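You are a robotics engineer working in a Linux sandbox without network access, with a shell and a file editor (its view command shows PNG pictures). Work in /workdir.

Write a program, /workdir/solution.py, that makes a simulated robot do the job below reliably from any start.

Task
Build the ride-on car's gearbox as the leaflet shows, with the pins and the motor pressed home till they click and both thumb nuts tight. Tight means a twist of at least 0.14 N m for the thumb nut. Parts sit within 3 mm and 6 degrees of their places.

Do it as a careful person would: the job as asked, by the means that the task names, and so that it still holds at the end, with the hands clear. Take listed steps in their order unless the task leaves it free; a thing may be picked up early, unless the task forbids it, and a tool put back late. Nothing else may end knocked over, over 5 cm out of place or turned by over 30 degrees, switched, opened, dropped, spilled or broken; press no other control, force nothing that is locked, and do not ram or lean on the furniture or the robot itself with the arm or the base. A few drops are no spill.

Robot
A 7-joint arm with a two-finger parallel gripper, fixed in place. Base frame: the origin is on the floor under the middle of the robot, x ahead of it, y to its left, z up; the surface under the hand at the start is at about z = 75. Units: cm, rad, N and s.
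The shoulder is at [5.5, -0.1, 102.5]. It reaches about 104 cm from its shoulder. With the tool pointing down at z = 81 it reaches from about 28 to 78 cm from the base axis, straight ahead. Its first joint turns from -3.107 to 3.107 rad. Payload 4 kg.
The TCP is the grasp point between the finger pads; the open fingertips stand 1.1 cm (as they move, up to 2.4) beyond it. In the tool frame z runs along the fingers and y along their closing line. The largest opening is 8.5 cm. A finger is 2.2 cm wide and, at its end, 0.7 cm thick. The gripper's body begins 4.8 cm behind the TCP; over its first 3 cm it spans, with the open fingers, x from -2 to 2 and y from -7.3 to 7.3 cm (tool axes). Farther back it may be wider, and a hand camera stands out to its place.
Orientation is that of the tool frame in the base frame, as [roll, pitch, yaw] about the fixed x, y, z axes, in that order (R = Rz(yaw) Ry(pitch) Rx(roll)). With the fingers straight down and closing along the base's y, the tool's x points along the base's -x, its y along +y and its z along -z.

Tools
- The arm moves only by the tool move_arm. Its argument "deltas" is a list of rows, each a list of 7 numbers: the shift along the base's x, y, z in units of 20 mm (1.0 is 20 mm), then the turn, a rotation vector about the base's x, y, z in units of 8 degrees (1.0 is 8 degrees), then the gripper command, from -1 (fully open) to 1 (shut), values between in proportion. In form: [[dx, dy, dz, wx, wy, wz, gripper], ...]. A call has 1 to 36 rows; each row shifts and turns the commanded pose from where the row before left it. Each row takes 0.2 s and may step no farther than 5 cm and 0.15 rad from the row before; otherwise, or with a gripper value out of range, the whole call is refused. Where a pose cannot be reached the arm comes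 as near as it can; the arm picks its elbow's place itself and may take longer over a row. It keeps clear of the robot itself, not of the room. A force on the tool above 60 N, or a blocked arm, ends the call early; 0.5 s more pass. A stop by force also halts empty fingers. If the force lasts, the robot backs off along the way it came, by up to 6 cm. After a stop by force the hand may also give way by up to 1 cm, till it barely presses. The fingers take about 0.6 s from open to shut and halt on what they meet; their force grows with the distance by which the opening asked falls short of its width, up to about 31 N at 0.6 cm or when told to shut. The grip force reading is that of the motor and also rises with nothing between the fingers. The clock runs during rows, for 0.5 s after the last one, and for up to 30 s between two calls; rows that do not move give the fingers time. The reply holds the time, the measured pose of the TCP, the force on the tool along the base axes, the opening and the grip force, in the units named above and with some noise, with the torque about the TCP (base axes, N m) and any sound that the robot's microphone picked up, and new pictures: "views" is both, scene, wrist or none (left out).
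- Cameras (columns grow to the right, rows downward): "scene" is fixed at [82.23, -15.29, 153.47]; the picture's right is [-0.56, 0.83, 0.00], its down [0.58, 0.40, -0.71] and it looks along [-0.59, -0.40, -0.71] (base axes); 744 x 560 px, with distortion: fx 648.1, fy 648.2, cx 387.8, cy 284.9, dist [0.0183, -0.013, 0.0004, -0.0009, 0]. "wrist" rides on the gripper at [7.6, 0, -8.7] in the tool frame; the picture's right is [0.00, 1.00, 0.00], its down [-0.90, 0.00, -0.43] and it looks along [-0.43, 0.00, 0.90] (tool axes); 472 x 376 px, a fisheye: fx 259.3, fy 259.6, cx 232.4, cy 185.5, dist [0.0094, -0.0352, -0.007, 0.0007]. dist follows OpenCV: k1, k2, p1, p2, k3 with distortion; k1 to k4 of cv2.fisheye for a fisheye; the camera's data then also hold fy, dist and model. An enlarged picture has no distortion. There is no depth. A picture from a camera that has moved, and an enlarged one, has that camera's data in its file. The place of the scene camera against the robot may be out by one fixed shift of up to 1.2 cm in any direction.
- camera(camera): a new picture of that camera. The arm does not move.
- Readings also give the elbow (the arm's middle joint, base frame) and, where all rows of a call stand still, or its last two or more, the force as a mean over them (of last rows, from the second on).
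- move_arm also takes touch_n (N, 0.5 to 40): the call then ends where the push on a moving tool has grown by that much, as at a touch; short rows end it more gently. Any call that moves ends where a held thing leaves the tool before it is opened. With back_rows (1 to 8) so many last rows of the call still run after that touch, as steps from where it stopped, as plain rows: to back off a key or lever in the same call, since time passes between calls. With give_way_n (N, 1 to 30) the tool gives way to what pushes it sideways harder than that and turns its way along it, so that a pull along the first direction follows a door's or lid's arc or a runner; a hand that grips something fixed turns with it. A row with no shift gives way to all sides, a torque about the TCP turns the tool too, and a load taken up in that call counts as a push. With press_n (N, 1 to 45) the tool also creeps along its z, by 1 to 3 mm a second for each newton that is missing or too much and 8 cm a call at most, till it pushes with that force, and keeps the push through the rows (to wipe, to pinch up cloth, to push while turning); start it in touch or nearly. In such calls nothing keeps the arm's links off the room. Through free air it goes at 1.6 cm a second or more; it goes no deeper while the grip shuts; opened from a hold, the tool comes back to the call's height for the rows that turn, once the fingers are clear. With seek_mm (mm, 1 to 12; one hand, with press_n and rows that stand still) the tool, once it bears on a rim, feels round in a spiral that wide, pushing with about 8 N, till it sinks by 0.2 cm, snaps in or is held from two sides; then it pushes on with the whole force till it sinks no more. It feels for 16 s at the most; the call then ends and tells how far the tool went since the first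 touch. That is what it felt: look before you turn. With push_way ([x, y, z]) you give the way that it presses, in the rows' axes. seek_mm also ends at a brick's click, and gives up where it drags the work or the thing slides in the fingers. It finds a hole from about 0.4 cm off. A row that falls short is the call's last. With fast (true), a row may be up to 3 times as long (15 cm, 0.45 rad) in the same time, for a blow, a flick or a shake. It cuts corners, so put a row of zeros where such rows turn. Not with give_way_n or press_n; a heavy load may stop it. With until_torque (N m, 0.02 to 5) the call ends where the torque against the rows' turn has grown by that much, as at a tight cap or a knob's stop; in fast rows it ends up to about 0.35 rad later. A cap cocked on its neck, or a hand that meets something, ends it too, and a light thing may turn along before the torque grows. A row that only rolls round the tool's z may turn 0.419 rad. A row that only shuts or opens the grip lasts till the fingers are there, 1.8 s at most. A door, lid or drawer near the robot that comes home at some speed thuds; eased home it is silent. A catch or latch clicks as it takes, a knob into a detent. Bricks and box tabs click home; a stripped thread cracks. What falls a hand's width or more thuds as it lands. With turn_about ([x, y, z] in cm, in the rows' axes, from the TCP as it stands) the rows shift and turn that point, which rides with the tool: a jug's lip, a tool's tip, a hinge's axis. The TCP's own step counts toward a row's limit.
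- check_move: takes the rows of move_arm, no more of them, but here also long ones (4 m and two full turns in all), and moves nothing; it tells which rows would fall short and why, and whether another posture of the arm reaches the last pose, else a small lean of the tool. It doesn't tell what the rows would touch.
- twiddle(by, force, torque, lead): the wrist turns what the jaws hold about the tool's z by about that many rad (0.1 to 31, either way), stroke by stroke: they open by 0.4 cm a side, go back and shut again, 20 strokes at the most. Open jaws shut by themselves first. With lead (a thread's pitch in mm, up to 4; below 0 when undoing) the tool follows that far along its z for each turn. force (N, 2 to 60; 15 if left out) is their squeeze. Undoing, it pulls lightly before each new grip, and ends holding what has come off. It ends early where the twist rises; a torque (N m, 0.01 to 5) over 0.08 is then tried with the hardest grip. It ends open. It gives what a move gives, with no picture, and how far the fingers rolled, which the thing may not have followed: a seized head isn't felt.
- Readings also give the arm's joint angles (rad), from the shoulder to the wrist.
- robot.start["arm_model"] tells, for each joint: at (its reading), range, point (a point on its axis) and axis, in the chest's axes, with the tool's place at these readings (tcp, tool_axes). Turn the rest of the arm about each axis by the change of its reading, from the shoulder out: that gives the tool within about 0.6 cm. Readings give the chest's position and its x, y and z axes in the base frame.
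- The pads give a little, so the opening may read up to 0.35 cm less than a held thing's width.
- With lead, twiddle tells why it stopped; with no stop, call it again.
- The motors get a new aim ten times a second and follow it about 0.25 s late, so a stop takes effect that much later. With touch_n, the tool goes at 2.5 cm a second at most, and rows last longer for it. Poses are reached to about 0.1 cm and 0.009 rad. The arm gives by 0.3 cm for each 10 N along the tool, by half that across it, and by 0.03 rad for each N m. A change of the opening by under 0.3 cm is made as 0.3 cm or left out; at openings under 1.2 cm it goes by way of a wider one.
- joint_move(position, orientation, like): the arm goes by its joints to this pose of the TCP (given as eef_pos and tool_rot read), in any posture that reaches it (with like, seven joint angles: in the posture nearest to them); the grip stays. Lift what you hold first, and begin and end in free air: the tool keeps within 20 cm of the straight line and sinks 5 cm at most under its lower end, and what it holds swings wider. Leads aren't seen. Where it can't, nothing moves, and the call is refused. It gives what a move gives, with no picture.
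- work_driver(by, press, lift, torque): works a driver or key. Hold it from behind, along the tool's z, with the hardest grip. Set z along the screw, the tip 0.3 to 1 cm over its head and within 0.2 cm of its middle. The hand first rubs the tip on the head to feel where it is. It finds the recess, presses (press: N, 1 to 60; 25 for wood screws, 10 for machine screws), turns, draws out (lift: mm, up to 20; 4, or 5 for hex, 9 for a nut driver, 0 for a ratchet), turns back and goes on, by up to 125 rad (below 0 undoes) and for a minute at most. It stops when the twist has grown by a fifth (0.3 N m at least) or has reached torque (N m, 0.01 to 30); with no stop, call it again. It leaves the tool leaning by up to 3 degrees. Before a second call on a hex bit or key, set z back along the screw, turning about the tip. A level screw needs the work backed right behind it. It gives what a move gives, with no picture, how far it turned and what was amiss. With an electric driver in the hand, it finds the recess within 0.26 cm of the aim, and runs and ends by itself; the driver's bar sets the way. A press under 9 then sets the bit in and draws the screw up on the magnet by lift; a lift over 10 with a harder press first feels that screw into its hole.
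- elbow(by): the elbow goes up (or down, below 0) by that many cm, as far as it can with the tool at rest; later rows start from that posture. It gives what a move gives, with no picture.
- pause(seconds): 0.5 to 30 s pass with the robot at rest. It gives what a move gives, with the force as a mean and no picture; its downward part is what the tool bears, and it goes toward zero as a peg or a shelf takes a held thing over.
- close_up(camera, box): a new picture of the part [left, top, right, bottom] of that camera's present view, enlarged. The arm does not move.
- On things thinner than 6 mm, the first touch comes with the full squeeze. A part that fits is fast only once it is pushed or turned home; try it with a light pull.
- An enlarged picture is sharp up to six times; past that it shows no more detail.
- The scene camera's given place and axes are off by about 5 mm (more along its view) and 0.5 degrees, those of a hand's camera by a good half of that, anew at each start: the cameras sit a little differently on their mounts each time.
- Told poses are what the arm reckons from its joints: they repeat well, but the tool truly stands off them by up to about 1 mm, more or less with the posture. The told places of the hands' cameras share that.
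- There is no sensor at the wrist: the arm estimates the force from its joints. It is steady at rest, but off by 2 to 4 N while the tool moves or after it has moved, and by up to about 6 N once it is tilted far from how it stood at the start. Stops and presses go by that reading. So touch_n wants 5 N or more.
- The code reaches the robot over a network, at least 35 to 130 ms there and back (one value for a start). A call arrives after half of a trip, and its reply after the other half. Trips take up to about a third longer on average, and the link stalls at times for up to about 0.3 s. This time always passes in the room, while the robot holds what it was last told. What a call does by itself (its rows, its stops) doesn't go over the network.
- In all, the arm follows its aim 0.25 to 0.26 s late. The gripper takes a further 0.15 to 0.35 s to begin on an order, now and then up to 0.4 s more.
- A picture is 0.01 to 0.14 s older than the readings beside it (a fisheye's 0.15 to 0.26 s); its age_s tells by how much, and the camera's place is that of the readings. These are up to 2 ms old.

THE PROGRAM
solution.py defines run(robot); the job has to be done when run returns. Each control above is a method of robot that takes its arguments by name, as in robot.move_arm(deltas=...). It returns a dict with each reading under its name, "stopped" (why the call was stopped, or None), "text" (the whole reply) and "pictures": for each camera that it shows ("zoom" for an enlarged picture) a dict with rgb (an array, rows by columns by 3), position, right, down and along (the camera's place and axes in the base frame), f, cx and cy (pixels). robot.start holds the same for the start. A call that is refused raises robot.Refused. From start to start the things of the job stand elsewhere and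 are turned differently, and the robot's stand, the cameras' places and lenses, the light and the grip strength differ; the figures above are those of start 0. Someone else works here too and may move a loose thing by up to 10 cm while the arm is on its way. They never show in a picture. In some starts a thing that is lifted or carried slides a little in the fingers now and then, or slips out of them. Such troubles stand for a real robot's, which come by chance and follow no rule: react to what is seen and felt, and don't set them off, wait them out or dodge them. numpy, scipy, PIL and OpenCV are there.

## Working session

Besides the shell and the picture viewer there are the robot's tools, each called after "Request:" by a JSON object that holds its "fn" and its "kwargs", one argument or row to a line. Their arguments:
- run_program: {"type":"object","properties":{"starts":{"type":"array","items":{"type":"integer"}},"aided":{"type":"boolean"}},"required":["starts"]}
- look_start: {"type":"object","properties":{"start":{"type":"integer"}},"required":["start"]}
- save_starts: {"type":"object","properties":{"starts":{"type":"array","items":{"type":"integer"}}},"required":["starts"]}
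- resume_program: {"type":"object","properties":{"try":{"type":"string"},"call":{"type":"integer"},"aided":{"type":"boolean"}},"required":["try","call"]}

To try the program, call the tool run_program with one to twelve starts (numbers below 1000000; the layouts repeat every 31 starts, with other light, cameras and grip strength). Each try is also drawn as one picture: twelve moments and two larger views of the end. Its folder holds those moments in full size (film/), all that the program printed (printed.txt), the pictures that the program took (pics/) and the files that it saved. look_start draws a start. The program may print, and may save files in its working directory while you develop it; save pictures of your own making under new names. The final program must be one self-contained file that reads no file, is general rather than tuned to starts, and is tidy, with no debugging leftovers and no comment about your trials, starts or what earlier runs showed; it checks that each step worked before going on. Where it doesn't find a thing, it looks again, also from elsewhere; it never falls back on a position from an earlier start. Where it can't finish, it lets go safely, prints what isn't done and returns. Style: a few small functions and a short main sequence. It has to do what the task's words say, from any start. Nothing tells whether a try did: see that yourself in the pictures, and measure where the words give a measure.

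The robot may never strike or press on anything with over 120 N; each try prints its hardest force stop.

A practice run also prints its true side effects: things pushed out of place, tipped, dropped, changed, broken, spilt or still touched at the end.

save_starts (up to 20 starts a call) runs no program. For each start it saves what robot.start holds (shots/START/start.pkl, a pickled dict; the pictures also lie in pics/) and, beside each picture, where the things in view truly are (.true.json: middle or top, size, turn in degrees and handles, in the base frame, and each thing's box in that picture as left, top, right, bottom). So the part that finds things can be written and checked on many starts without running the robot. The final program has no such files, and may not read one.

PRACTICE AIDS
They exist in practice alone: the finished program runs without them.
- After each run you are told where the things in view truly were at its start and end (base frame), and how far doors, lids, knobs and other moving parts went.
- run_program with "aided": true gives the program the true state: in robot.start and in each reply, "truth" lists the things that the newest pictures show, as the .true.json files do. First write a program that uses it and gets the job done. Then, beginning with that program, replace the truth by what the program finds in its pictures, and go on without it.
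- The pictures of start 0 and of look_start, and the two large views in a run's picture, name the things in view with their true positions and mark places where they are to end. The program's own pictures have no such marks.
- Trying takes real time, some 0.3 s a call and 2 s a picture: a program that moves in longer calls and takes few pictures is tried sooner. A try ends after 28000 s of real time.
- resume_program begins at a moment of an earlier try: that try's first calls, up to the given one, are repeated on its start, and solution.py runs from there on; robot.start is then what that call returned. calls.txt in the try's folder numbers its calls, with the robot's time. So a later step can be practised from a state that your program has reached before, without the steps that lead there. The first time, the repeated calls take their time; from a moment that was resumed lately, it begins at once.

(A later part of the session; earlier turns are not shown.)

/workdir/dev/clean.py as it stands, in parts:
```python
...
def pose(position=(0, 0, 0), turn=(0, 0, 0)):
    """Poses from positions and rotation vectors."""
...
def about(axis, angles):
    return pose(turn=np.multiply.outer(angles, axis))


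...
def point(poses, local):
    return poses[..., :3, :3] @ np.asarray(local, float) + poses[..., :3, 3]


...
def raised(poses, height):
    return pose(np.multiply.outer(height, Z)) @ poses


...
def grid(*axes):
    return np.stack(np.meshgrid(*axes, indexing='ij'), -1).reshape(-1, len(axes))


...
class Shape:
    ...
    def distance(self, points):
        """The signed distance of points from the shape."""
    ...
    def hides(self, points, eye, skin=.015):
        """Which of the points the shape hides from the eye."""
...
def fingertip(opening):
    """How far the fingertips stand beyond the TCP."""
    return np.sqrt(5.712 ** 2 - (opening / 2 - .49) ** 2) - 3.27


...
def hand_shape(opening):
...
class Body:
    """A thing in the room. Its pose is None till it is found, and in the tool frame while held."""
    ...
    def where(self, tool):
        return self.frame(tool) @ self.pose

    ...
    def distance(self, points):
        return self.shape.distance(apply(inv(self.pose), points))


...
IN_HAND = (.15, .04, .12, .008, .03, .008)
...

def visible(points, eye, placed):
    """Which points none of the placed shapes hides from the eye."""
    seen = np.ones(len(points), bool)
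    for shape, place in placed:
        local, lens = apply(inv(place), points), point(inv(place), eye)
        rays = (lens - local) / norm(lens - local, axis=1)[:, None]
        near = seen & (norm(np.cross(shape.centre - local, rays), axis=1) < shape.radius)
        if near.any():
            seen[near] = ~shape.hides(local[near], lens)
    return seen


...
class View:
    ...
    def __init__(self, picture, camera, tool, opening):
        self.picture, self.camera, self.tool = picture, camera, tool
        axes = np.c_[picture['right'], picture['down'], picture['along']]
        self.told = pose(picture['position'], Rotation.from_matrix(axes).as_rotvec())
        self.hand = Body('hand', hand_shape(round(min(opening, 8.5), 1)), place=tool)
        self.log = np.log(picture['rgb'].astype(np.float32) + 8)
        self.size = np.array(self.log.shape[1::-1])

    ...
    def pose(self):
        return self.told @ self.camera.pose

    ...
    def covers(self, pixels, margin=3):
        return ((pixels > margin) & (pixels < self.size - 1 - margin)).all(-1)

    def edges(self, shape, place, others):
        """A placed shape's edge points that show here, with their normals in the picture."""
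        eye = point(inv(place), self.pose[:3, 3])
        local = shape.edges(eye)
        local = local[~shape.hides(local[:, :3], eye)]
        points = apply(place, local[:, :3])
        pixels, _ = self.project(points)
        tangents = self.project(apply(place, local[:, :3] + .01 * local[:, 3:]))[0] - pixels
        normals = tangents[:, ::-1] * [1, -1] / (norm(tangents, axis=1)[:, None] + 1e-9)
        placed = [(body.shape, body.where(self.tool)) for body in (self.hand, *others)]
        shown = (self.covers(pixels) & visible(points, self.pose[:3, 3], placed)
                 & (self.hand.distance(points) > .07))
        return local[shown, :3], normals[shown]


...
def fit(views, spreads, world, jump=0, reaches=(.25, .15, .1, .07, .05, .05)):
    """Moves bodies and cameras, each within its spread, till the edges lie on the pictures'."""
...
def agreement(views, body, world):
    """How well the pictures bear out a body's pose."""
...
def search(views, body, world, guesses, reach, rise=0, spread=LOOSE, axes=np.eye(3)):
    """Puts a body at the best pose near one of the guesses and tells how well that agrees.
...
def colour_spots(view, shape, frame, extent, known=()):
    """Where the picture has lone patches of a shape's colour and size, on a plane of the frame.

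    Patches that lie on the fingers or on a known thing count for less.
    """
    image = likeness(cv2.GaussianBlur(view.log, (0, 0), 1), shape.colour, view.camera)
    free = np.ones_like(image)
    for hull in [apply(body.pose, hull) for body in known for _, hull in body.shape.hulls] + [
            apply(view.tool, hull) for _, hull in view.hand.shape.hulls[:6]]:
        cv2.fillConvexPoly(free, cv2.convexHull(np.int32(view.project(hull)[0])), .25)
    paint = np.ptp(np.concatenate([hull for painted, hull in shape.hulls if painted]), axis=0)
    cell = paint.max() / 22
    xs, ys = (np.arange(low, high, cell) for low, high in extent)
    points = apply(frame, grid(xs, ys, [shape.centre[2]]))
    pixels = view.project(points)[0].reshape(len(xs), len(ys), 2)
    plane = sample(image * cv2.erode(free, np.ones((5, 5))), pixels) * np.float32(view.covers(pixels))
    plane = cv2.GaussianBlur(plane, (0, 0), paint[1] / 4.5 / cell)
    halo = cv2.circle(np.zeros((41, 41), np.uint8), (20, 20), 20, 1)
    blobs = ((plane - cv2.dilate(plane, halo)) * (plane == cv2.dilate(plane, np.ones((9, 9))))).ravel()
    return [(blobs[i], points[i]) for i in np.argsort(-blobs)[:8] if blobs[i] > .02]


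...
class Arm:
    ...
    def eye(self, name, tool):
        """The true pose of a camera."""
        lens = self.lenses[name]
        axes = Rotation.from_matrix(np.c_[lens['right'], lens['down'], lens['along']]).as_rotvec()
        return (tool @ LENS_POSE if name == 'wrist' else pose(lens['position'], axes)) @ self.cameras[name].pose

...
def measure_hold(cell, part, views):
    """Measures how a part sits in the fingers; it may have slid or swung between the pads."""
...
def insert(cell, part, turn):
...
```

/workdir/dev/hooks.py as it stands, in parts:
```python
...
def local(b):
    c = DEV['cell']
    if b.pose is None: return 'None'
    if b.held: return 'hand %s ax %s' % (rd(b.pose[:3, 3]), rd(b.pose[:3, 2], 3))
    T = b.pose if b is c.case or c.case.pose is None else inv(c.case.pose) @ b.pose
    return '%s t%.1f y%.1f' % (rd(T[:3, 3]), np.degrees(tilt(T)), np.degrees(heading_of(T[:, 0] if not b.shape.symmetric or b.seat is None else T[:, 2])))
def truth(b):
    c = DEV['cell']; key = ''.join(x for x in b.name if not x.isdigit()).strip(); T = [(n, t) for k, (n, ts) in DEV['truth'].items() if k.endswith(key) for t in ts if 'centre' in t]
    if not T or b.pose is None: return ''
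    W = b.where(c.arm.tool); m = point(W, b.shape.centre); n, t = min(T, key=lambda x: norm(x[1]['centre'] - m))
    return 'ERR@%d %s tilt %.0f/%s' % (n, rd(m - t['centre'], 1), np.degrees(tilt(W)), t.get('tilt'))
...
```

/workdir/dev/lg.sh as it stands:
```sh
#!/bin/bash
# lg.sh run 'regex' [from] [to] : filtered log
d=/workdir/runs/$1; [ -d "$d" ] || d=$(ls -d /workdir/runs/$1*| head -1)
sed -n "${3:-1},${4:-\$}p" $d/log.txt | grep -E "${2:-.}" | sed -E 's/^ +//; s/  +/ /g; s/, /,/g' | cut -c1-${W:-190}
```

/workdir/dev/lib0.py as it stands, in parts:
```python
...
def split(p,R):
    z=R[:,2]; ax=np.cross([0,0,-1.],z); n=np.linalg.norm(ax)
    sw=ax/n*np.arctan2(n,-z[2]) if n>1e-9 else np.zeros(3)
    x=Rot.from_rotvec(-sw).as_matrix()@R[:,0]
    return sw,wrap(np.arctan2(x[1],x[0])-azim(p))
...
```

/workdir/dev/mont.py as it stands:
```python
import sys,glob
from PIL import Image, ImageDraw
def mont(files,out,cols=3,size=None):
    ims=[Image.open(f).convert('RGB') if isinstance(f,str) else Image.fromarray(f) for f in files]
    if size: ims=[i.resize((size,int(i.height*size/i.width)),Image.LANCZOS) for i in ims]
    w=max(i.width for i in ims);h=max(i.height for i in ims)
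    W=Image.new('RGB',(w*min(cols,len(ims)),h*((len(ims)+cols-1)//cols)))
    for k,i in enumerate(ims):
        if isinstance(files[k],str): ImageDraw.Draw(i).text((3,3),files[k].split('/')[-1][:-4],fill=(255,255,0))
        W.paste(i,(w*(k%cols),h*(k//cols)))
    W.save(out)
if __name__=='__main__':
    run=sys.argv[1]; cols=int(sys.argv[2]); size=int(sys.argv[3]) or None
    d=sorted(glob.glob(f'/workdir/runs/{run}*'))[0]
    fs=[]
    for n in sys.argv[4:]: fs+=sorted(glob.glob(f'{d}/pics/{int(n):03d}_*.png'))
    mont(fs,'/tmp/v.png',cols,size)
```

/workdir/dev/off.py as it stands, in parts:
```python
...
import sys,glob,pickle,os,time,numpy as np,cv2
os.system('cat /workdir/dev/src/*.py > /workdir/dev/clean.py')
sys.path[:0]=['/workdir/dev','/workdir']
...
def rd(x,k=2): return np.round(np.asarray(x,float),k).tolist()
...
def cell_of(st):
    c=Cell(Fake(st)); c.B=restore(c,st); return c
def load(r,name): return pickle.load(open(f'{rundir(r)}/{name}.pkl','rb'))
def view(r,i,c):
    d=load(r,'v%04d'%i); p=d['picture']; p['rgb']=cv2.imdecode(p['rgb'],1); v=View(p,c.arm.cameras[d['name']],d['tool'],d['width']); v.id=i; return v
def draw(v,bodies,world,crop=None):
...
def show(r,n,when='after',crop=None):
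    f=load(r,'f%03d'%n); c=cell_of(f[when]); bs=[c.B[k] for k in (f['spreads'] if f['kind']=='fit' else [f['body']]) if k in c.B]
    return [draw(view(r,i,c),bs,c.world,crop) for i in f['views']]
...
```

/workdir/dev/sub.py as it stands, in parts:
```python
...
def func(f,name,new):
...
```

View /tmp/v.png

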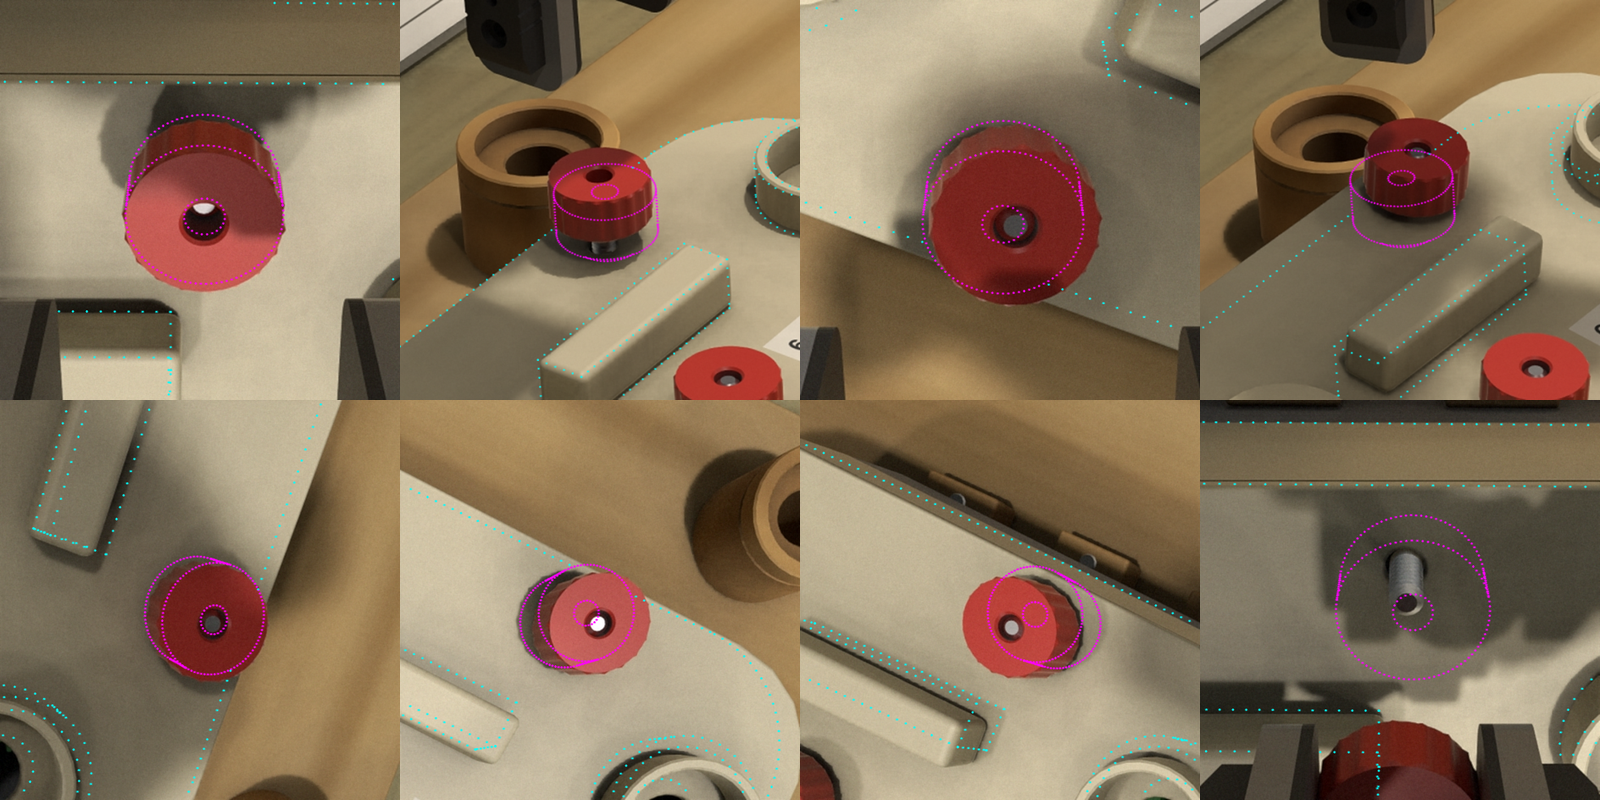

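```bash
cd /workdir; W=130 dev/lg.sh 019_start13 'fit|search' | grep -E 'nut|motor' | awk '/#(438|446|449|450|497|504|507|508|555|562|565|566) /' ; for s in 5 19; do W=150 dev/lg.sh 019_start$s 'motor|===' | head -34 | awk '{$1="";print}' | cut -c1-110; done
```

```text
879 #438 search163 thumb nut 1 [434,436,438] score 1.28 [23.3,-1.96,-0.14] t1.5 y98.8 3.4s
879 #438 fit164 [434,436,438] thumb nut 1 d[-0.0,0.01,-0.0] r2.0 a[1.72,1.58,1.54]
879 #438 fit165 [434,436,438] thumb nut 1 d[-0.01,0.01,-0.0] r0.0 a[1.72,1.57,1.58]
903 #450 fit171 [449] thumb nut 1 d[-0.05,0.0,0.06] r0.1 a[1.02]
903 #450 search172 thumb nut 1 [449] score 0.67 hand [-0.88,-0.05,3.88] ax [0.022,-0.003,-1.0] 0.2s
903 #450 fit173 [446,449] thumb nut 1 d[0.0,-0.0,0.01] r0.1 a[0.56,1.01] | case d[0.01,-0.0,0.0] r0.0 a[0.01,-0.02] | scene d[0.0,
1144 #497 search183 thumb nut 2 [493,495,497] score 1.66 [13.82,-7.4,-0.12] t1.1 y142.4 4.4s
1144 #497 fit184 [493,495,497] thumb nut 2 d[-0.0,-0.0,-0.0] r2.3 a[1.72,1.52,1.7]
1144 #497 fit185 [493,495,497] thumb nut 2 d[-0.01,-0.01,-0.0] r0.0 a[1.69,1.54,1.65]
1171 #508 fit191 [507] thumb nut 2 d[-0.03,0.01,0.03] r0.1 a[1.12]
1171 #508 search192 thumb nut 2 [507] score 0.72 hand [-0.78,-0.03,3.76] ax [-0.011,0.0,-1.0] 0.3s
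1171 #508 fit193 [504,507] thumb nut 2 d[-0.01,-0.01,0.02] r0.1 a[0.72,1.12] | case d[-0.0,0.0,-0.0] r0.1 a[0.28,-0.01] | scene d[
1406 #555 search203 motor [551,553,555] score 1.64 [0.65,-9.55,-0.06] t0.1 y-111.5 4.7s
1406 #555 fit204 [551,553,555] motor d[0.01,-0.0,0.01] r0.2 a[1.58,1.58,1.67]
1406 #555 fit205 [551,553,555] motor d[0.01,-0.01,-0.01] r0.0 a[1.58,1.58,1.68]
1427 #566 fit211 [565,566] motor d[0.0,-0.0,0.02] r0.0 a[0.69,0.81]
1427 #566 search212 motor [565,566] score 0.75 hand [-0.02,-0.03,5.9] ax [0.005,-0.008,-1.0] 0.5s
1427 #566 fit213 [562,565,566] motor d[-0.01,-0.0,0.01] r0.1 a[0.44,0.7,0.82] | case d[0.0,-0.01,-0.01] r0.1 a[0.18,-0.01,0.33] | 
 #22 search19 motor [16] score 0.79 [-13.88,24.15,0.41] t39.8 y-35.5 7.6s
 #22 search20 motor [16] score 0.84 [-7.72,24.15,1.48] t84.7 y-179.7 8.1s
 #22 search21 motor [16,18] score 0.57 [-2.5,-15.1,0.33] t38.7 y33.0 13.5s
 #22 search22 motor [16,18] score 0.58 [-0.16,-12.88,5.58] t144.2 y-34.7 17.4s
 #22 search23 motor [20,18] score 0.40 [32.51,-18.78,-0.94] t24.5 y74.4 13.4s
 #22 search24 motor [20,18] score 0.51 [37.07,-15.99,3.31] t107.9 y-162.8 12.6s
 #22 search25 motor [20,18] score 0.71 [26.48,13.68,6.67] t151.6 y42.7 12.4s
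 #22 search26 motor [20,18] score 0.88 [29.73,11.62,-0.79] t68.8 y87.9 10.3s
 #22 search27 motor [16,18] score 0.87 [-4.16,-9.45,5.52] t98.3 y89.8 10.6s
 #22 search28 motor [16,18] score 0.34 [-5.76,-10.12,0.31] t91.1 y88.9 7.4s
 #22 search29 motor [18] score 0.29 [9.96,-15.28,-1.11] t65.5 y-91.2 2.7s
 #22 search30 motor [18] score 0.83 [9.81,-20.03,0.53] t41.9 y85.8 3.0s
 #22 survey motor [[-0.0,-13.0,6.0],[30.0,12.0,-1.0],[10.0,-20.0,1.0],[37.0,-16.0,3.0]] (120s)
 #29 search31 motor [25,27,29] score 0.21 [3.56,-15.8,-0.78] t50.3 y-169.1 5.2s
 #29 inspect False motor [3.56,-15.8,-0.78] t50.3 y-169.1 ERR@29 [-20.1,26.6,0.2] tilt 50/48
 #37 search32 motor [33] score 0.75 [-13.94,24.08,0.56] t40.3 y-35.3 3.0s
 #37 search33 motor [33] score 0.81 [-14.6,23.98,0.69] t50.8 y-22.6 2.2s
 #37 search34 motor [33,35] score 0.63 [-4.66,-14.39,0.68] t66.1 y-91.3 4.0s
 #37 search35 motor [33,35] score 0.63 [-4.8,-13.93,1.67] t66.0 y-91.7 4.2s
 #37 search36 motor [37,35] score 0.42 [31.85,-18.32,-0.21] t24.6 y78.4 3.3s
 #37 search37 motor [37,35] score 0.54 [37.11,-16.09,2.89] t106.7 y-161.8 4.9s
 #37 search38 motor [37,35] score 0.68 [28.81,16.08,0.01] t22.2 y-118.8 3.8s
 #37 search39 motor [37,35] score 0.65 [28.95,16.01,0.18] t22.7 y-120.5 3.9s
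 #37 search40 motor [37,35] score 0.52 [26.73,-15.75,-0.94] t46.7 y22.0 2.5s
 #37 search41 motor [37,35] score 0.53 [26.35,-15.46,-0.22] t49.3 y20.2 2.4s
 #37 search42 motor [35,33] score 0.51 [5.96,14.52,-1.55] t49.2 y95.7 3.2s
 #37 search43 motor [35,33] score 0.84 [5.56,14.31,-1.14] t49.1 y93.0 4.8s
 #37 survey motor [[6.0,14.0,-1.0],[29.0,16.0,0.0],[-5.0,-14.0,2.0],[26.0,-15.0,-0.0]] (43s)
 #43 search44 motor [39,41,43] score 0.68 [6.02,13.97,-0.79] t51.8 y96.6 7.9s
 #43 fit45 [39,41,43] motor d[0.04,0.0,-0.02] r0.4 a[0.54,0.62,0.99]
 #43 inspect True motor [5.99,13.99,-0.82] t51.5 y96.3 ERR@43 [-0.0,0.1,0.1] tilt 51/48
 #43 ===== pin 1
 #77 ===== pin 2
 #109 ===== pin 3
 #23 search20 motor [17] score 0.76 [-13.81,24.19,0.41] t40.4 y-35.5 10.3s
 #23 search21 motor [17] score 0.89 [-7.61,23.98,1.51] t84.1 y-179.9 10.2s
 #23 search22 motor [21,19] score 0.67 [26.58,13.37,6.7] t151.5 y44.6 20.8s
 #23 search23 motor [21,19] score 0.64 [29.77,10.8,-0.54] t70.0 y87.2 18.1s
 #23 search24 motor [21] score 0.72 [35.57,-21.77,-0.73] t49.2 y100.5 7.3s
 #23 search25 motor [21] score 0.71 [38.23,-22.05,-1.29] t51.4 y98.5 8.6s
 #23 search26 motor [17,19] score 0.72 [-4.72,-9.54,4.9] t96.9 y89.1 23.7s
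 #23 search27 motor [17,19] score 0.64 [-4.64,-9.89,2.05] t94.8 y91.0 18.1s
 #23 search28 motor [19,21] score 0.44 [13.94,-15.77,6.42] t150.0 y-140.4 13.4s
 #23 search29 motor [19,21] score 0.61 [13.47,-16.01,6.08] t151.7 y-137.6 10.8s
 #23 search30 motor [21,19] score 0.64 [28.75,-16.33,-1.7] t24.8 y115.8 8.4s
 #23 search31 motor [21,19] score 0.61 [28.28,-16.38,-1.71] t23.9 y106.4 7.6s
 #23 survey motor [[-5.0,-10.0,2.0],[30.0,11.0,-1.0],[28.0,-16.0,-2.0],[13.0,-16.0,6.0]] (159s)
 #29 search32 motor [25,27,29] score 0.23 [-4.28,-9.9,-1.22] t63.9 y83.9 10.4s
 #29 inspect False motor [-4.28,-9.9,-1.22] t63.9 y83.9 ERR@29 [-8.9,25.5,-1.3] tilt 64/38
 #37 search33 motor [33] score 0.73 [-14.0,24.42,-0.13] t42.0 y-32.2 1.4s
 #37 search34 motor [33] score 0.90 [-7.6,24.07,1.39] t84.8 y179.1 1.7s
 #37 search35 motor [37] score 0.90 [30.34,-25.66,1.37] t107.9 y38.8 1.3s
 #37 search36 motor [37] score 0.82 [30.29,-25.73,1.19] t107.1 y37.4 1.1s
 #37 search37 motor [37,35] score 0.59 [28.17,16.33,-1.09] t37.4 y-152.2 2.5s
 #37 search38 motor [37,35] score 0.67 [27.04,10.99,-1.01] t69.3 y89.2 2.6s
 #37 search39 motor [33,35] score 0.69 [-5.79,2.56,2.14] t81.8 y-84.1 7.1s
 #37 search40 motor [33,35] score 0.67 [-5.77,2.57,2.14] t81.8 y-84.7 4.3s
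 #37 search41 motor [35,33] score 0.45 [11.75,1.3,8.58] t108.1 y-177.6 5.3s
 #37 search42 motor [35,33] score 0.45 [11.76,1.15,8.29] t105.5 y-179.0 6.8s
 #37 search43 motor [33,35] score 0.67 [-2.78,-15.96,-1.46] t37.7 y34.0 3.2s
 #37 search44 motor [33,35] score 0.67 [-2.75,-15.97,-1.4] t37.9 y34.3 3.8s
 #37 survey motor [[-6.0,3.0,2.0],[-3.0,-16.0,-1.0],[27.0,11.0,-1.0],[12.0,1.0,8.0]] (41s)
 #43 search45 motor [39,41,43] score 0.19 [-5.63,-2.71,0.22] t78.7 y104.3 12.2s
 #43 inspect False motor [-5.63,-2.71,0.22] t78.7 y104.3 ERR@43 [-1.9,22.1,-0.6] tilt 79/38
 #50 search46 motor [46,48,50] score 0.17 [-5.23,-16.36,1.22] t91.5 y-0.6 11.5s
 #50 inspect False motor [-5.23,-16.36,1.22] t91.5 y-0.6 ERR@50 [-17.1,30.7,-0.4] tilt 91/38
 #56 search47 motor [52,54,56] score 0.44 [27.33,11.5,-0.65] t66.7 y83.9 11.2s
 #56 inspect False motor [27.33,11.5,-0.65] t66.7 y83.9 ERR@56 [-15.7,-12.1,-0.8] tilt 67/38
```

```bash
cd /workdir; W=150 dev/lg.sh 019_start19 'motor|SETB' | tail -n +35 | awk '{$1="";print}' | cut -c1-110; cd dev; python3 -c "
from off import *
ims=show('019_start13',173)[1:]+show('019_start13',185,crop=1.6)[:2]+show('019_start13',213)[1:2]+show('019_start5',45)
ims[0]=show('019_start13',171,crop=1.6)[0]
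r='019_start19'; c=cell_of(load(r,'s_end')); ims+=[draw(view(r,19,c),[c.leaflet],c.world)]
mont(ims,'/tmp/v.png',4,400)"
```

```text
 #60 search48 motor [58,60] score 0.22 [-1.04,-10.35,-0.53] t86.3 y-89.2 1.8s
 #60 search49 motor [58,60] score 0.31 [-0.8,-18.43,1.66] t93.2 y90.1 1.2s
 #64 search50 motor [62,64] score -0.05 [-20.18,-7.42,0.29] t102.5 y-92.9 1.7s
 #64 search51 motor [62,64] score 0.36 [-21.71,-14.07,1.24] t88.7 y89.4 1.3s
 #69 search52 motor [66,69] score 0.06 [0.06,-1.26,5.42] t65.5 y3.9 7.6s
 #69 search53 motor [66,69] score 0.46 [-0.09,-1.24,4.99] t67.0 y3.6 3.5s
 #73 search54 motor [71,73] score 0.15 [-1.65,0.8,-0.48] t86.1 y164.6 2.4s
 #73 search55 motor [71,73] score 0.21 [-2.34,0.89,-0.29] t94.3 y179.3 1.8s
 #77 search56 motor [75,77] score 0.35 [19.31,-7.68,0.5] t92.4 y-90.1 1.9s
 #77 search57 motor [75,77] score 0.37 [18.92,-7.69,0.46] t92.1 y-90.1 2.8s
 #81 search58 motor [79,81] score -0.06 [1.93,-1.42,7.99] t68.0 y4.9 3.1s
 #81 search59 motor [79,81] score 0.33 [4.84,2.58,1.09] t88.0 y-89.2 3.0s
 #85 search60 motor [83,85] score 0.24 [-20.33,-5.91,0.62] t89.7 y179.8 1.8s
 #85 search61 motor [83,85] score 0.44 [-20.27,-5.9,0.63] t90.3 y-179.9 1.2s
 #89 search62 motor [87,89] score 0.17 [3.53,11.98,0.77] t87.4 y89.2 1.6s
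 #89 search63 motor [87,89] score 0.43 [0.68,12.48,-0.82] t68.5 y84.1 1.2s
 #93 search64 motor [91,93] score 0.32 [-21.67,1.28,-2.06] t19.5 y90.8 3.0s
 #93 search65 motor [91,93] score 0.39 [-20.39,6.85,0.51] t41.4 y-115.4 2.0s
 #97 search66 motor [95,97] score 0.08 [-20.46,16.12,0.51] t92.3 y-93.9 1.7s
 #97 search67 motor [95,97] score 0.31 [-20.05,12.69,-1.37] t38.7 y-0.1 1.3s
 #101 search68 motor [99,101] score 0.59 [10.74,20.36,0.65] t99.0 y-90.9 1.9s
 #101 search69 motor [99,101] score 0.49 [11.13,13.01,0.83] t64.6 y84.0 2.2s
 #105 search70 motor [103,105] score 0.49 [-31.45,8.08,-0.39] t90.6 y89.4 3.9s
 #105 search71 motor [103,105] score 0.44 [-31.22,7.51,-0.05] t96.0 y92.9 2.5s
 #109 search72 motor [107,109] score 0.48 [16.49,-7.77,-1.35] t90.2 y-89.9 4.9s
 #109 search73 motor [107,109] score 0.51 [16.39,-7.77,-1.52] t90.2 y-89.8 1.7s
 #113 search74 motor [111,113] score 0.13 [16.01,4.82,0.19] t93.5 y-90.6 3.1s
 #113 search75 motor [111,113] score 0.26 [17.07,4.62,0.74] t88.5 y-90.1 3.0s
 #117 search76 motor [115,117] score 0.28 [-27.3,-12.47,-0.65] t83.6 y178.2 4.0s
 #117 search77 motor [115,117] score 0.27 [-27.02,-12.31,-0.08] t90.6 y180.0 2.6s
 #121 search78 motor [119,121] score 0.26 [-33.45,6.02,-1.66] t1.3 y-104.9 1.6s
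 #121 search79 motor [119,121] score 0.60 [-35.29,9.0,-0.47] t39.8 y-70.0 1.0s
 #127 search80 motor [123,125,127] score 0.46 [-35.86,3.5,-1.08] t25.4 y32.5 5.3s
 #127 inspect False motor [-35.86,3.5,-1.08] t25.4 y32.5 ERR@127 [20.6,39.6,0.4] tilt 25/38
 #131 search81 motor [129,131] score 0.58 [29.98,11.73,0.41] t87.4 y90.0 4.6s
 #131 search82 motor [129,131] score 0.55 [35.0,15.89,-0.38] t69.5 y-177.1 3.3s
 #135 search83 motor [133,135] score 0.22 [-26.9,12.69,0.08] t96.0 y177.9 1.6s
 #135 search84 motor [133,135] score 0.39 [-26.89,9.88,0.52] t65.4 y101.4 1.4s
 #139 search85 motor [137,139] score 0.29 [30.63,-14.91,1.42] t90.0 y75.8 4.1s
 #139 search86 motor [137,139] score 0.24 [32.47,-11.82,-1.54] t3.8 y116.9 2.4s
 #143 search87 motor [141,143] score 0.15 [28.99,-5.79,0.64] t91.4 y29.5 1.8s
 #143 search88 motor [141,143] score 0.33 [32.13,-7.31,0.47] t91.5 y90.2 3.7s
 #147 search89 motor [145,147] score 0.19 [30.82,19.69,0.58] t91.3 y-90.0 6.1s
 #147 search90 motor [145,147] score 0.55 [30.73,19.82,0.51] t93.8 y-90.1 3.6s
 #150 end,real 918 s TODO ['pin 1','pin 2','pin 3','pin 4','output gear','blue gear','orange gear','green gear
```

View /tmp/v.png

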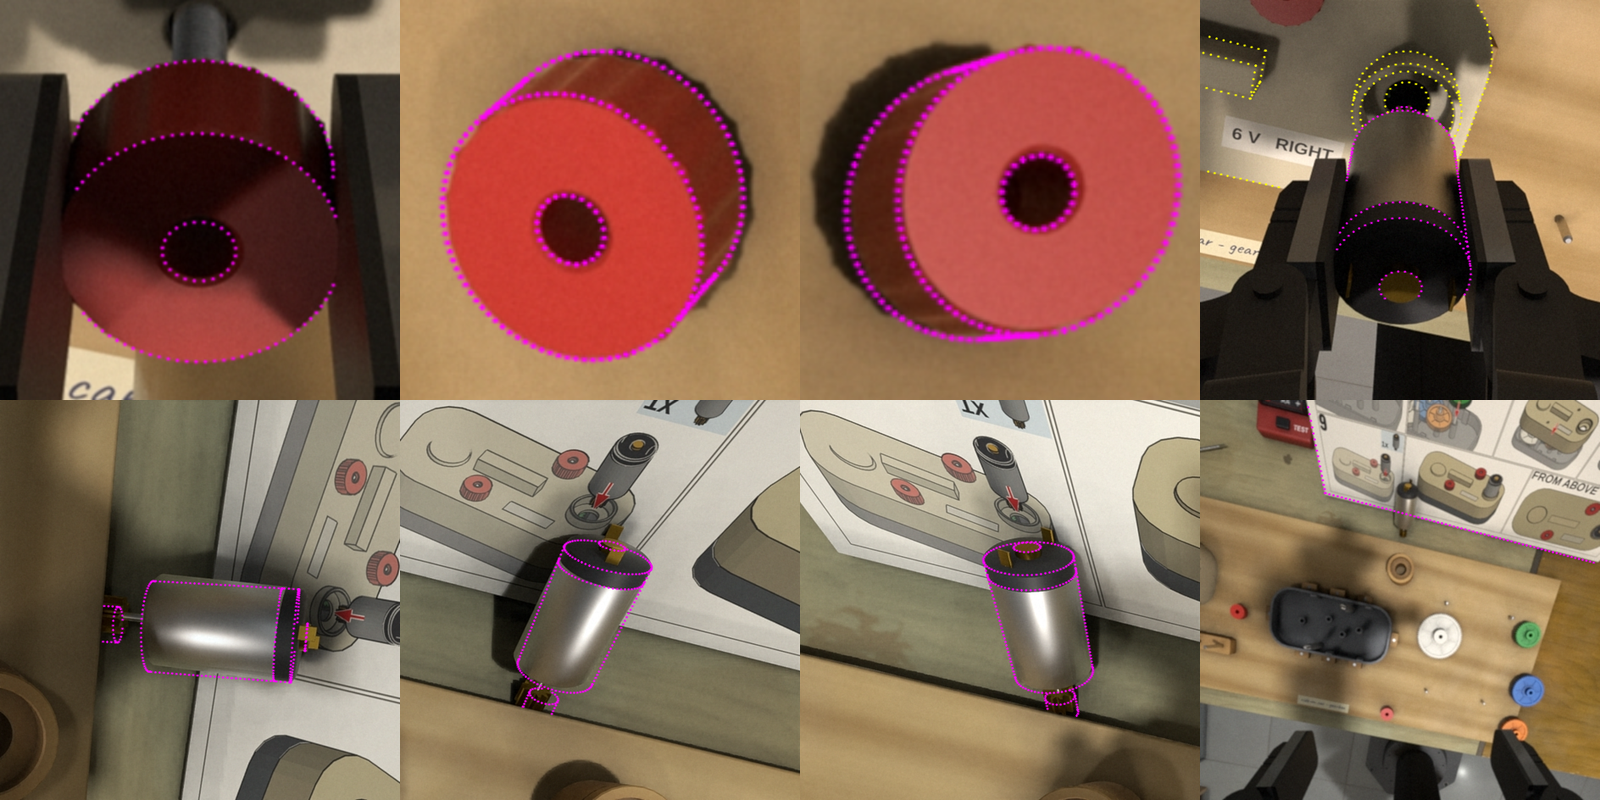

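```bash
cd /workdir
python3 - <<'E'
import sys; sys.path.insert(0,'/workdir/dev'); from sub import *
sub(V,'''def visible(points, eye, placed):
    """Which points none of the placed shapes hides from the eye."""''','''def visible(points, eye, placed, margin=-.015):
    """Which points none of the placed shapes, grown by a margin, hides from the eye."""''')
sub(V,"~shape.hides(local[near], lens)","~shape.hides(local[near], lens, -margin)")
sub(V,'''        placed = [(body.shape, body.where(self.tool)) for body in (self.hand, *others)]
        shown = (self.covers(pixels) & visible(points, self.pose[:3, 3], placed)
                 & (self.hand.distance(points) > .07))
''','''        placed, eye = [(body.shape, body.where(self.tool)) for body in others], self.pose[:3, 3]
        shown = (self.covers(pixels) & visible(points, eye, placed)
                 & visible(points, eye, [(self.hand, self.tool)], margin=.08))
''')
sub(V,"self.hand = Body('hand', hand_shape(round(min(opening, 8.5), 1)), place=tool)","self.hand = hand_shape(round(min(opening, 8.5), 1))")
sub(V,"view.hand.shape.hulls[:6]","view.hand.hulls[:6]")
E
cat > dev/b_hold.py <<'E'
from off import *
import ast
def cases(run):
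  for d in sorted(glob.glob(f'/workdir/runs/{run}_start*'),key=lambda d:int(d.split('start')[1])):
    r=os.path.basename(d); T={}
    for l in open(d+'/truth.txt'):
        n,x=l.split(' ',1); T[int(n)]=ast.literal_eval(x)
    nominal=None; n=0
    for fn in sorted(glob.glob(d+'/f*.pkl'),key=lambda f:int(os.path.basename(f)[1:-4])):
        f=pickle.load(open(fn,'rb'))
        if f['kind']!='fit': continue
        held=[(k,p) for k,(p,h) in f['before']['bodies'].items() if h]
        if not held: nominal=None; n=0; continue
        if held[0][0] not in f['spreads'] or len(f['spreads'])>1: continue
        k,p=held[0]; n+=1
        if nominal is None: nominal=p
        if n>2: continue
        i=f['views'][0]; key=''.join(x for x in k if not x.isdigit()).strip()
        cand=[t for m in (i,i+1) for t in T.get(m,[]) if t[0].endswith(key) and t[1]]
        if cand: yield r,f,k,nominal,cand
if __name__=='__main__':
  import collections; S=collections.defaultdict(list)
  for r,f,k,nominal,cand in cases('019'):
    if sys.argv[1] not in k: continue
    c=cell_of(f['before']); b=c.B[k]; vs=[view(r,i,c) for i in f['views']]; tool=c.arm.tool
    m=point(tool@nominal,b.shape.centre); t=min(cand,key=lambda t:norm(t[1]-m)); true=point(inv(tool),t[1])
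    pads=pose((fingertip(c.arm.width)-.6)*Z); out=[]
    for name,P in (('nom',nominal),('up.4',inv(tool)@raised(tool@nominal,.4)),('up.9',inv(tool)@raised(tool@nominal,.9)),('piv+',pads@about(Y,.12)@inv(pads)@nominal),('piv-',pads@about(Y,-.12)@inv(pads)@nominal)):
        b.pose=P; t0=time.time(); measure_hold(c,b,vs); e=point(b.pose,b.shape.centre)-true
        tip=(b.pose[:3,3]-nominal[:3,3])-(true-point(nominal,b.shape.centre))
        out.append('%s %s'%(name,rd(tip[[0,2]],1))); S[name,len(vs)].append(norm(tip[[0,2]]))
    if len(sys.argv)>2: print(r[4:],k,f['views'],'moved',rd((true-point(nominal,b.shape.centre))[[0,2]],1),*out)
  for k,v in sorted(S.items()): print(k,len(v),'med %.2f  >.25: %d  >.5: %d'%(np.median(v),np.sum(np.array(v)>.25),np.sum(np.array(v)>.5)))
E
python3 - <<'E'
import sys; sys.path.insert(0,'/workdir/dev'); from sub import *
func(J,'measure_hold','''def measure_hold(cell, part, views):
    """Measures how a part sits in the fingers; it may have slid or swung between the pads."""
    tool, last = cell.arm.tool, part.pose
    fit(views, {part: IN_HAND}, cell.world)
    held, score = part.pose, agreement(views, part, cell.world)
    pads = pose((fingertip(cell.arm.width) - .6) * Z)
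    slide, angle = grid(np.arange(-.6, 1.3, .15), np.linspace(-.16, .16, 5)).T
    guesses = raised(tool @ pads @ about(Y, angle) @ inv(pads) @ last, -slide)
    if search(views, part, cell.world, guesses, 0, spread=IN_HAND) < 1.15 * score + .05:
        part.pose = held
''')
E
cd dev; time python3 b_hold.py pin v | sed 's/, /,/g'
```

```text
start0 pin 1 [41] moved [0.0,-0.1] nom [-0.0,0.1] up.4 [0.2,-0.3] up.9 [-0.0,0.1] piv+ [-0.1,0.2] piv- [-0.5,1.0]
start0 pin 1 [43,44] moved [-0.0,-0.1] nom [0.0,0.0] up.4 [-0.3,0.8] up.9 [0.0,0.0] piv+ [-0.3,0.6] piv- [-0.3,-0.0]
start0 pin 2 [92] moved [-0.0,0.0] nom [0.1,0.0] up.4 [0.2,-0.3] up.9 [0.1,0.0] piv+ [0.5,0.0] piv- [-0.4,-0.0]
start0 pin 2 [94,95] moved [-0.0,0.0] nom [0.0,0.1] up.4 [0.0,-0.4] up.9 [-0.1,-0.0] piv+ [-0.0,0.1] piv- [-0.0,0.1]
start2 pin 1 [43] moved [-0.0,-0.1] nom [0.0,0.1] up.4 [0.2,-0.3] up.9 [0.0,0.1] piv+ [0.2,-0.2] piv- [-0.4,0.9]
start2 pin 1 [45,46] moved [-0.0,-0.0] nom [0.0,0.1] up.4 [0.0,0.1] up.9 [0.0,0.1] piv+ [0.0,0.1] piv- [0.0,0.1]
start3 pin 1 [42] moved [0.0,-0.0] nom [-0.6,1.2] up.4 [-0.5,0.8] up.9 [-0.2,0.3] piv+ [0.1,-0.3] piv- [-0.5,0.9]
start3 pin 1 [44,45] moved [-0.0,-0.0] nom [0.1,0.1] up.4 [0.0,-0.3] up.9 [0.1,0.1] piv+ [0.1,-0.2] piv- [0.0,0.4]
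start3 pin 1 [146] moved [0.1,-0.2] nom [-0.2,0.2] up.4 [0.0,-0.1] up.9 [0.4,-0.7] piv+ [1.3,-0.1] piv- [0.0,-0.0]
start3 pin 1 [148,149] moved [0.1,-0.3] nom [-0.2,0.3] up.4 [-0.1,0.0] up.9 [-0.1,0.1] piv+ [0.4,0.3] piv- [-0.1,0.0]
start5 pin 1 [57] moved [0.1,-0.1] nom [-0.0,0.1] up.4 [0.2,-0.3] up.9 [-0.0,0.1] piv+ [0.1,-0.2] piv- [-0.5,0.9]
start5 pin 1 [59,60] moved [0.0,-0.1] nom [0.0,0.2] up.4 [0.0,0.2] up.9 [0.0,0.1] piv+ [-0.2,1.2] piv- [0.0,0.2]
start5 pin 2 [92] moved [-0.0,0.0] nom [-0.0,-0.1] up.4 [0.0,-0.1] up.9 [0.0,-0.2] piv+ [0.1,-0.2] piv- [0.1,-0.2]
start5 pin 2 [94,95] moved [0.1,-0.0] nom [-0.1,0.1] up.4 [-0.1,0.1] up.9 [-0.1,0.1] piv+ [-0.1,0.1] piv- [-0.1,0.1]
start5 pin 3 [125] moved [0.0,-0.0] nom [-0.0,0.0] up.4 [0.0,-0.1] up.9 [-0.0,0.0] piv+ [-0.0,0.0] piv- [-0.5,0.9]
start5 pin 3 [127,128] moved [0.0,-0.0] nom [0.0,0.0] up.4 [-0.0,-0.0] up.9 [-0.0,0.0] piv+ [0.0,0.1] piv- [0.0,0.0]
start6 pin 1 [42] moved [-0.0,-0.1] nom [-0.0,0.1] up.4 [0.2,-0.3] up.9 [-0.0,0.1] piv+ [-0.2,0.4] piv- [-0.6,1.2]
start6 pin 1 [44,45] moved [-0.0,-0.0] nom [-0.2,0.0] up.4 [-0.3,0.3] up.9 [-0.2,0.3] piv+ [-0.2,0.0] piv- [-0.2,0.0]
start6 pin 1 [83] moved [-0.1,0.5] nom [0.4,-0.6] up.4 [-0.1,0.1] up.9 [-0.1,-0.2] piv+ [0.1,-0.1] piv- [0.1,-0.1]
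start6 pin 1 [86] moved [-0.6,0.4] nom [-0.5,0.4] up.4 [-0.3,0.2] up.9 [-0.0,-0.2] piv+ [0.5,-0.6] piv- [-0.7,0.2]
start6 pin 1 [118] moved [-0.1,0.4] nom [0.1,-0.6] up.4 [0.0,-0.5] up.9 [0.1,-0.6] piv+ [-0.1,0.0] piv- [-0.4,-0.5]
start6 pin 1 [120] moved [-0.5,0.3] nom [0.3,-1.0] up.4 [0.4,-1.3] up.9 [0.7,-1.7] piv+ [1.0,-0.3] piv- [-1.3,0.4]
start6 pin 1 [151] moved [-0.0,0.7] nom [-0.3,0.0] up.4 [-0.3,-0.1] up.9 [0.0,-0.5] piv+ [-0.3,0.0] piv- [-0.5,0.3]
start6 pin 1 [154] moved [-0.4,0.5] nom [-0.3,-0.7] up.4 [-0.3,-0.9] up.9 [0.1,-0.9] piv+ [0.0,-0.0] piv- [-1.0,0.3]
start7 pin 1 [42] moved [0.1,-0.0] nom [-0.6,1.1] up.4 [-0.4,0.6] up.9 [-0.2,0.3] piv+ [-0.2,0.3] piv- [-0.6,1.0]
start7 pin 1 [44,45] moved [0.0,-0.0] nom [0.0,0.0] up.4 [0.0,0.0] up.9 [0.0,0.0] piv+ [0.0,0.0] piv- [0.0,0.0]
start7 pin 2 [94] moved [0.1,-0.1] nom [-0.0,0.1] up.4 [0.2,-0.3] up.9 [-0.1,0.2] piv+ [-0.2,0.4] piv- [-0.6,1.1]
start7 pin 2 [96,97] moved [0.0,-0.1] nom [0.0,0.0] up.4 [0.1,-0.2] up.9 [0.3,-0.7] piv+ [0.4,0.1] piv- [-0.6,1.1]
start7 pin 3 [126] moved [-0.0,-0.0] nom [0.0,0.0] up.4 [0.0,0.1] up.9 [0.0,0.0] piv+ [0.0,0.0] piv- [-0.6,1.2]
start7 pin 3 [128,129] moved [-0.0,-0.1] nom [0.0,0.0] up.4 [0.0,-0.0] up.9 [0.0,0.1] piv+ [0.0,0.0] piv- [0.0,0.0]
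start7 pin 4 [164] moved [-0.0,-0.1] nom [0.0,0.1] up.4 [-0.4,0.8] up.9 [0.0,0.1] piv+ [-0.1,0.4] piv- [-0.6,1.2]
start7 pin 4 [166,167] moved [-0.0,-0.0] nom [0.1,0.0] up.4 [0.1,0.0] up.9 [0.1,0.0] piv+ [0.1,0.0] piv- [0.1,0.0]
start8 pin 1 [44] moved [0.1,-0.0] nom [-0.1,0.0] up.4 [0.1,-0.3] up.9 [0.4,-0.7] piv+ [0.2,-0.4] piv- [0.2,-0.4]
start8 pin 1 [46,47] moved [0.0,-0.0] nom [-0.0,0.0] up.4 [-0.0,0.0] up.9 [-0.0,0.0] piv+ [-0.0,0.5] piv- [-0.0,0.5]
start8 pin 1 [84] moved [-0.0,-0.5] nom [0.3,-0.1] up.4 [0.1,-0.2] up.9 [0.1,-0.2] piv+ [0.5,-0.1] piv- [-0.9,1.5]
start8 pin 1 [86,87] moved [0.0,-0.4] nom [-0.2,0.1] up.4 [-0.2,0.2] up.9 [-0.2,0.5] piv+ [-0.2,0.5] piv- [-0.2,0.6]
start8 pin 1 [119] moved [-0.1,-0.7] nom [-0.6,1.5] up.4 [0.3,-0.2] up.9 [0.1,-0.2] piv+ [1.2,-0.1] piv- [-0.8,1.4]
start8 pin 1 [121,122] moved [-0.1,-0.7] nom [-0.1,0.4] up.4 [-0.1,0.4] up.9 [-0.2,0.4] piv+ [-0.1,0.7] piv- [-0.3,0.5]
start8 pin 2 [286] moved [-0.0,0.0] nom [0.0,-0.0] up.4 [0.1,-0.1] up.9 [0.1,-0.1] piv+ [-0.1,-0.2] piv- [-0.6,1.1]
start8 pin 2 [288,289] moved [0.0,-0.0] nom [-0.1,0.1] up.4 [-0.1,-0.3] up.9 [-0.1,0.1] piv+ [-0.1,0.1] piv- [-0.1,0.1]
start9 pin 1 [45] moved [0.0,-0.0] nom [0.0,0.0] up.4 [0.2,-0.3] up.9 [-0.0,0.0] piv+ [-0.2,0.3] piv- [-0.5,1.0]
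start9 pin 1 [47,48] moved [0.0,-0.1] nom [-0.0,0.0] up.4 [-0.0,0.0] up.9 [-0.0,0.0] piv+ [-0.0,0.1] piv- [-0.0,0.1]
start9 pin 2 [76] moved [0.0,-0.0] nom [0.1,0.1] up.4 [0.1,-0.3] up.9 [-0.0,0.2] piv+ [-0.1,0.4] piv- [-0.4,1.0]
start9 pin 2 [78,79] moved [0.0,-0.0] nom [0.0,0.1] up.4 [0.2,-0.2] up.9 [0.0,0.1] piv+ [0.2,-0.2] piv- [-0.4,-0.1]
start11 pin 1 [55] moved [0.1,0.1] nom [-0.0,-0.1] up.4 [0.2,-0.5] up.9 [-0.1,0.1] piv+ [0.1,-0.4] piv- [-0.6,0.9]
start11 pin 1 [57,58] moved [0.1,0.0] nom [-0.1,0.0] up.4 [-0.1,0.0] up.9 [-0.1,0.0] piv+ [-0.1,0.0] piv- [-0.1,0.0]
start11 pin 2 [91] moved [0.0,0.0] nom [0.1,-0.0] up.4 [0.1,0.0] up.9 [-0.0,-0.0] piv+ [0.1,-0.0] piv- [-0.4,1.0]
start11 pin 2 [93,94] moved [0.0,0.0] nom [-0.0,-0.0] up.4 [0.2,-0.4] up.9 [0.3,-0.8] piv+ [0.4,-0.0] piv- [-1.1,1.1]
start13 pin 1 [46] moved [-0.1,0.1] nom [0.1,-0.1] up.4 [0.3,-0.5] up.9 [0.1,-0.1] piv+ [0.3,-0.4] piv- [-0.3,0.8]
start13 pin 1 [48,49] moved [-0.1,0.1] nom [0.1,-0.2] up.4 [0.2,-0.4] up.9 [0.0,0.0] piv+ [0.3,-0.0] piv- [-0.1,-0.1]
start13 pin 2 [85] moved [-0.2,0.1] nom [0.1,-0.1] up.4 [0.3,-0.5] up.9 [0.7,-0.1] piv+ [0.7,-0.1] piv- [-0.5,1.0]
start13 pin 2 [87,88] moved [-0.2,0.0] nom [0.0,-0.0] up.4 [-0.1,0.5] up.9 [-0.1,0.3] piv+ [0.0,0.2] piv- [-0.1,-0.1]
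start13 pin 3 [118] moved [-0.1,0.1] nom [0.1,-0.0] up.4 [0.3,-0.4] up.9 [0.1,-0.0] piv+ [0.3,-0.5] piv- [-0.4,0.8]
start13 pin 3 [120,121] moved [-0.1,0.1] nom [0.1,-0.1] up.4 [0.1,-0.1] up.9 [0.1,-0.1] piv+ [0.0,-0.1] piv- [0.0,-0.1]
start13 pin 4 [163] moved [-0.0,0.1] nom [0.0,-0.1] up.4 [0.2,-0.4] up.9 [0.3,-0.5] piv+ [0.2,-0.3] piv- [0.2,-0.3]
start13 pin 4 [165,166] moved [-0.1,0.0] nom [0.1,-0.1] up.4 [0.1,-0.1] up.9 [0.1,-0.1] piv+ [-0.1,0.3] piv- [-0.0,-0.0]
start15 pin 1 [41] moved [-0.0,-0.0] nom [-0.6,1.1] up.4 [0.2,-0.4] up.9 [-0.2,0.3] piv+ [0.2,-0.4] piv- [-0.5,1.0]
start15 pin 1 [43,44] moved [-0.0,-0.1] nom [0.0,0.1] up.4 [0.0,0.1] up.9 [0.0,0.1] piv+ [0.1,-0.2] piv- [0.1,-0.2]
start15 pin 1 [80] moved [0.1,-0.7] nom [-0.8,1.4] up.4 [-0.2,0.2] up.9 [0.1,-0.2] piv+ [-0.1,0.1] piv- [-0.9,1.6]
start15 pin 1 [82,83] moved [-0.0,-0.7] nom [0.0,0.7] up.4 [0.0,0.7] up.9 [0.0,0.7] piv+ [0.0,0.7] piv- [0.0,0.7]
start15 pin 1 [222] moved [-0.2,-0.2] nom [0.3,0.2] up.4 [0.5,-0.2] up.9 [-0.1,-0.1] piv+ [0.3,0.2] piv- [-0.2,0.1]
start15 pin 1 [224,225] moved [-0.2,-0.1] nom [0.3,0.2] up.4 [0.2,0.6] up.9 [0.1,0.4] piv+ [0.5,-0.1] piv- [-0.3,0.3]
('nom',1) 34 med 0.10  >.25: 14  >.5: 10
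('nom',2) 28 med 0.09  >.25: 4  >.5: 1
('piv+',1) 34 med 0.36  >.25: 24  >.5: 9
('piv+',2) 28 med 0.22  >.25: 13  >.5: 7
('piv-',1) 34 med 1.08  >.25: 31  >.5: 27
('piv-',2) 28 med 0.15  >.25: 10  >.5: 5
('up.4',1) 34 med 0.37  >.25: 26  >.5: 9
('up.4',2) 28 med 0.19  >.25: 11  >.5: 3
('up.9',1) 34 med 0.17  >.25: 14  >.5: 8
('up.9',2) 28 med 0.09  >.25: 8  >.5: 4
real	2m17.619s
user	2m15.810s
sys	0m0.351s
```

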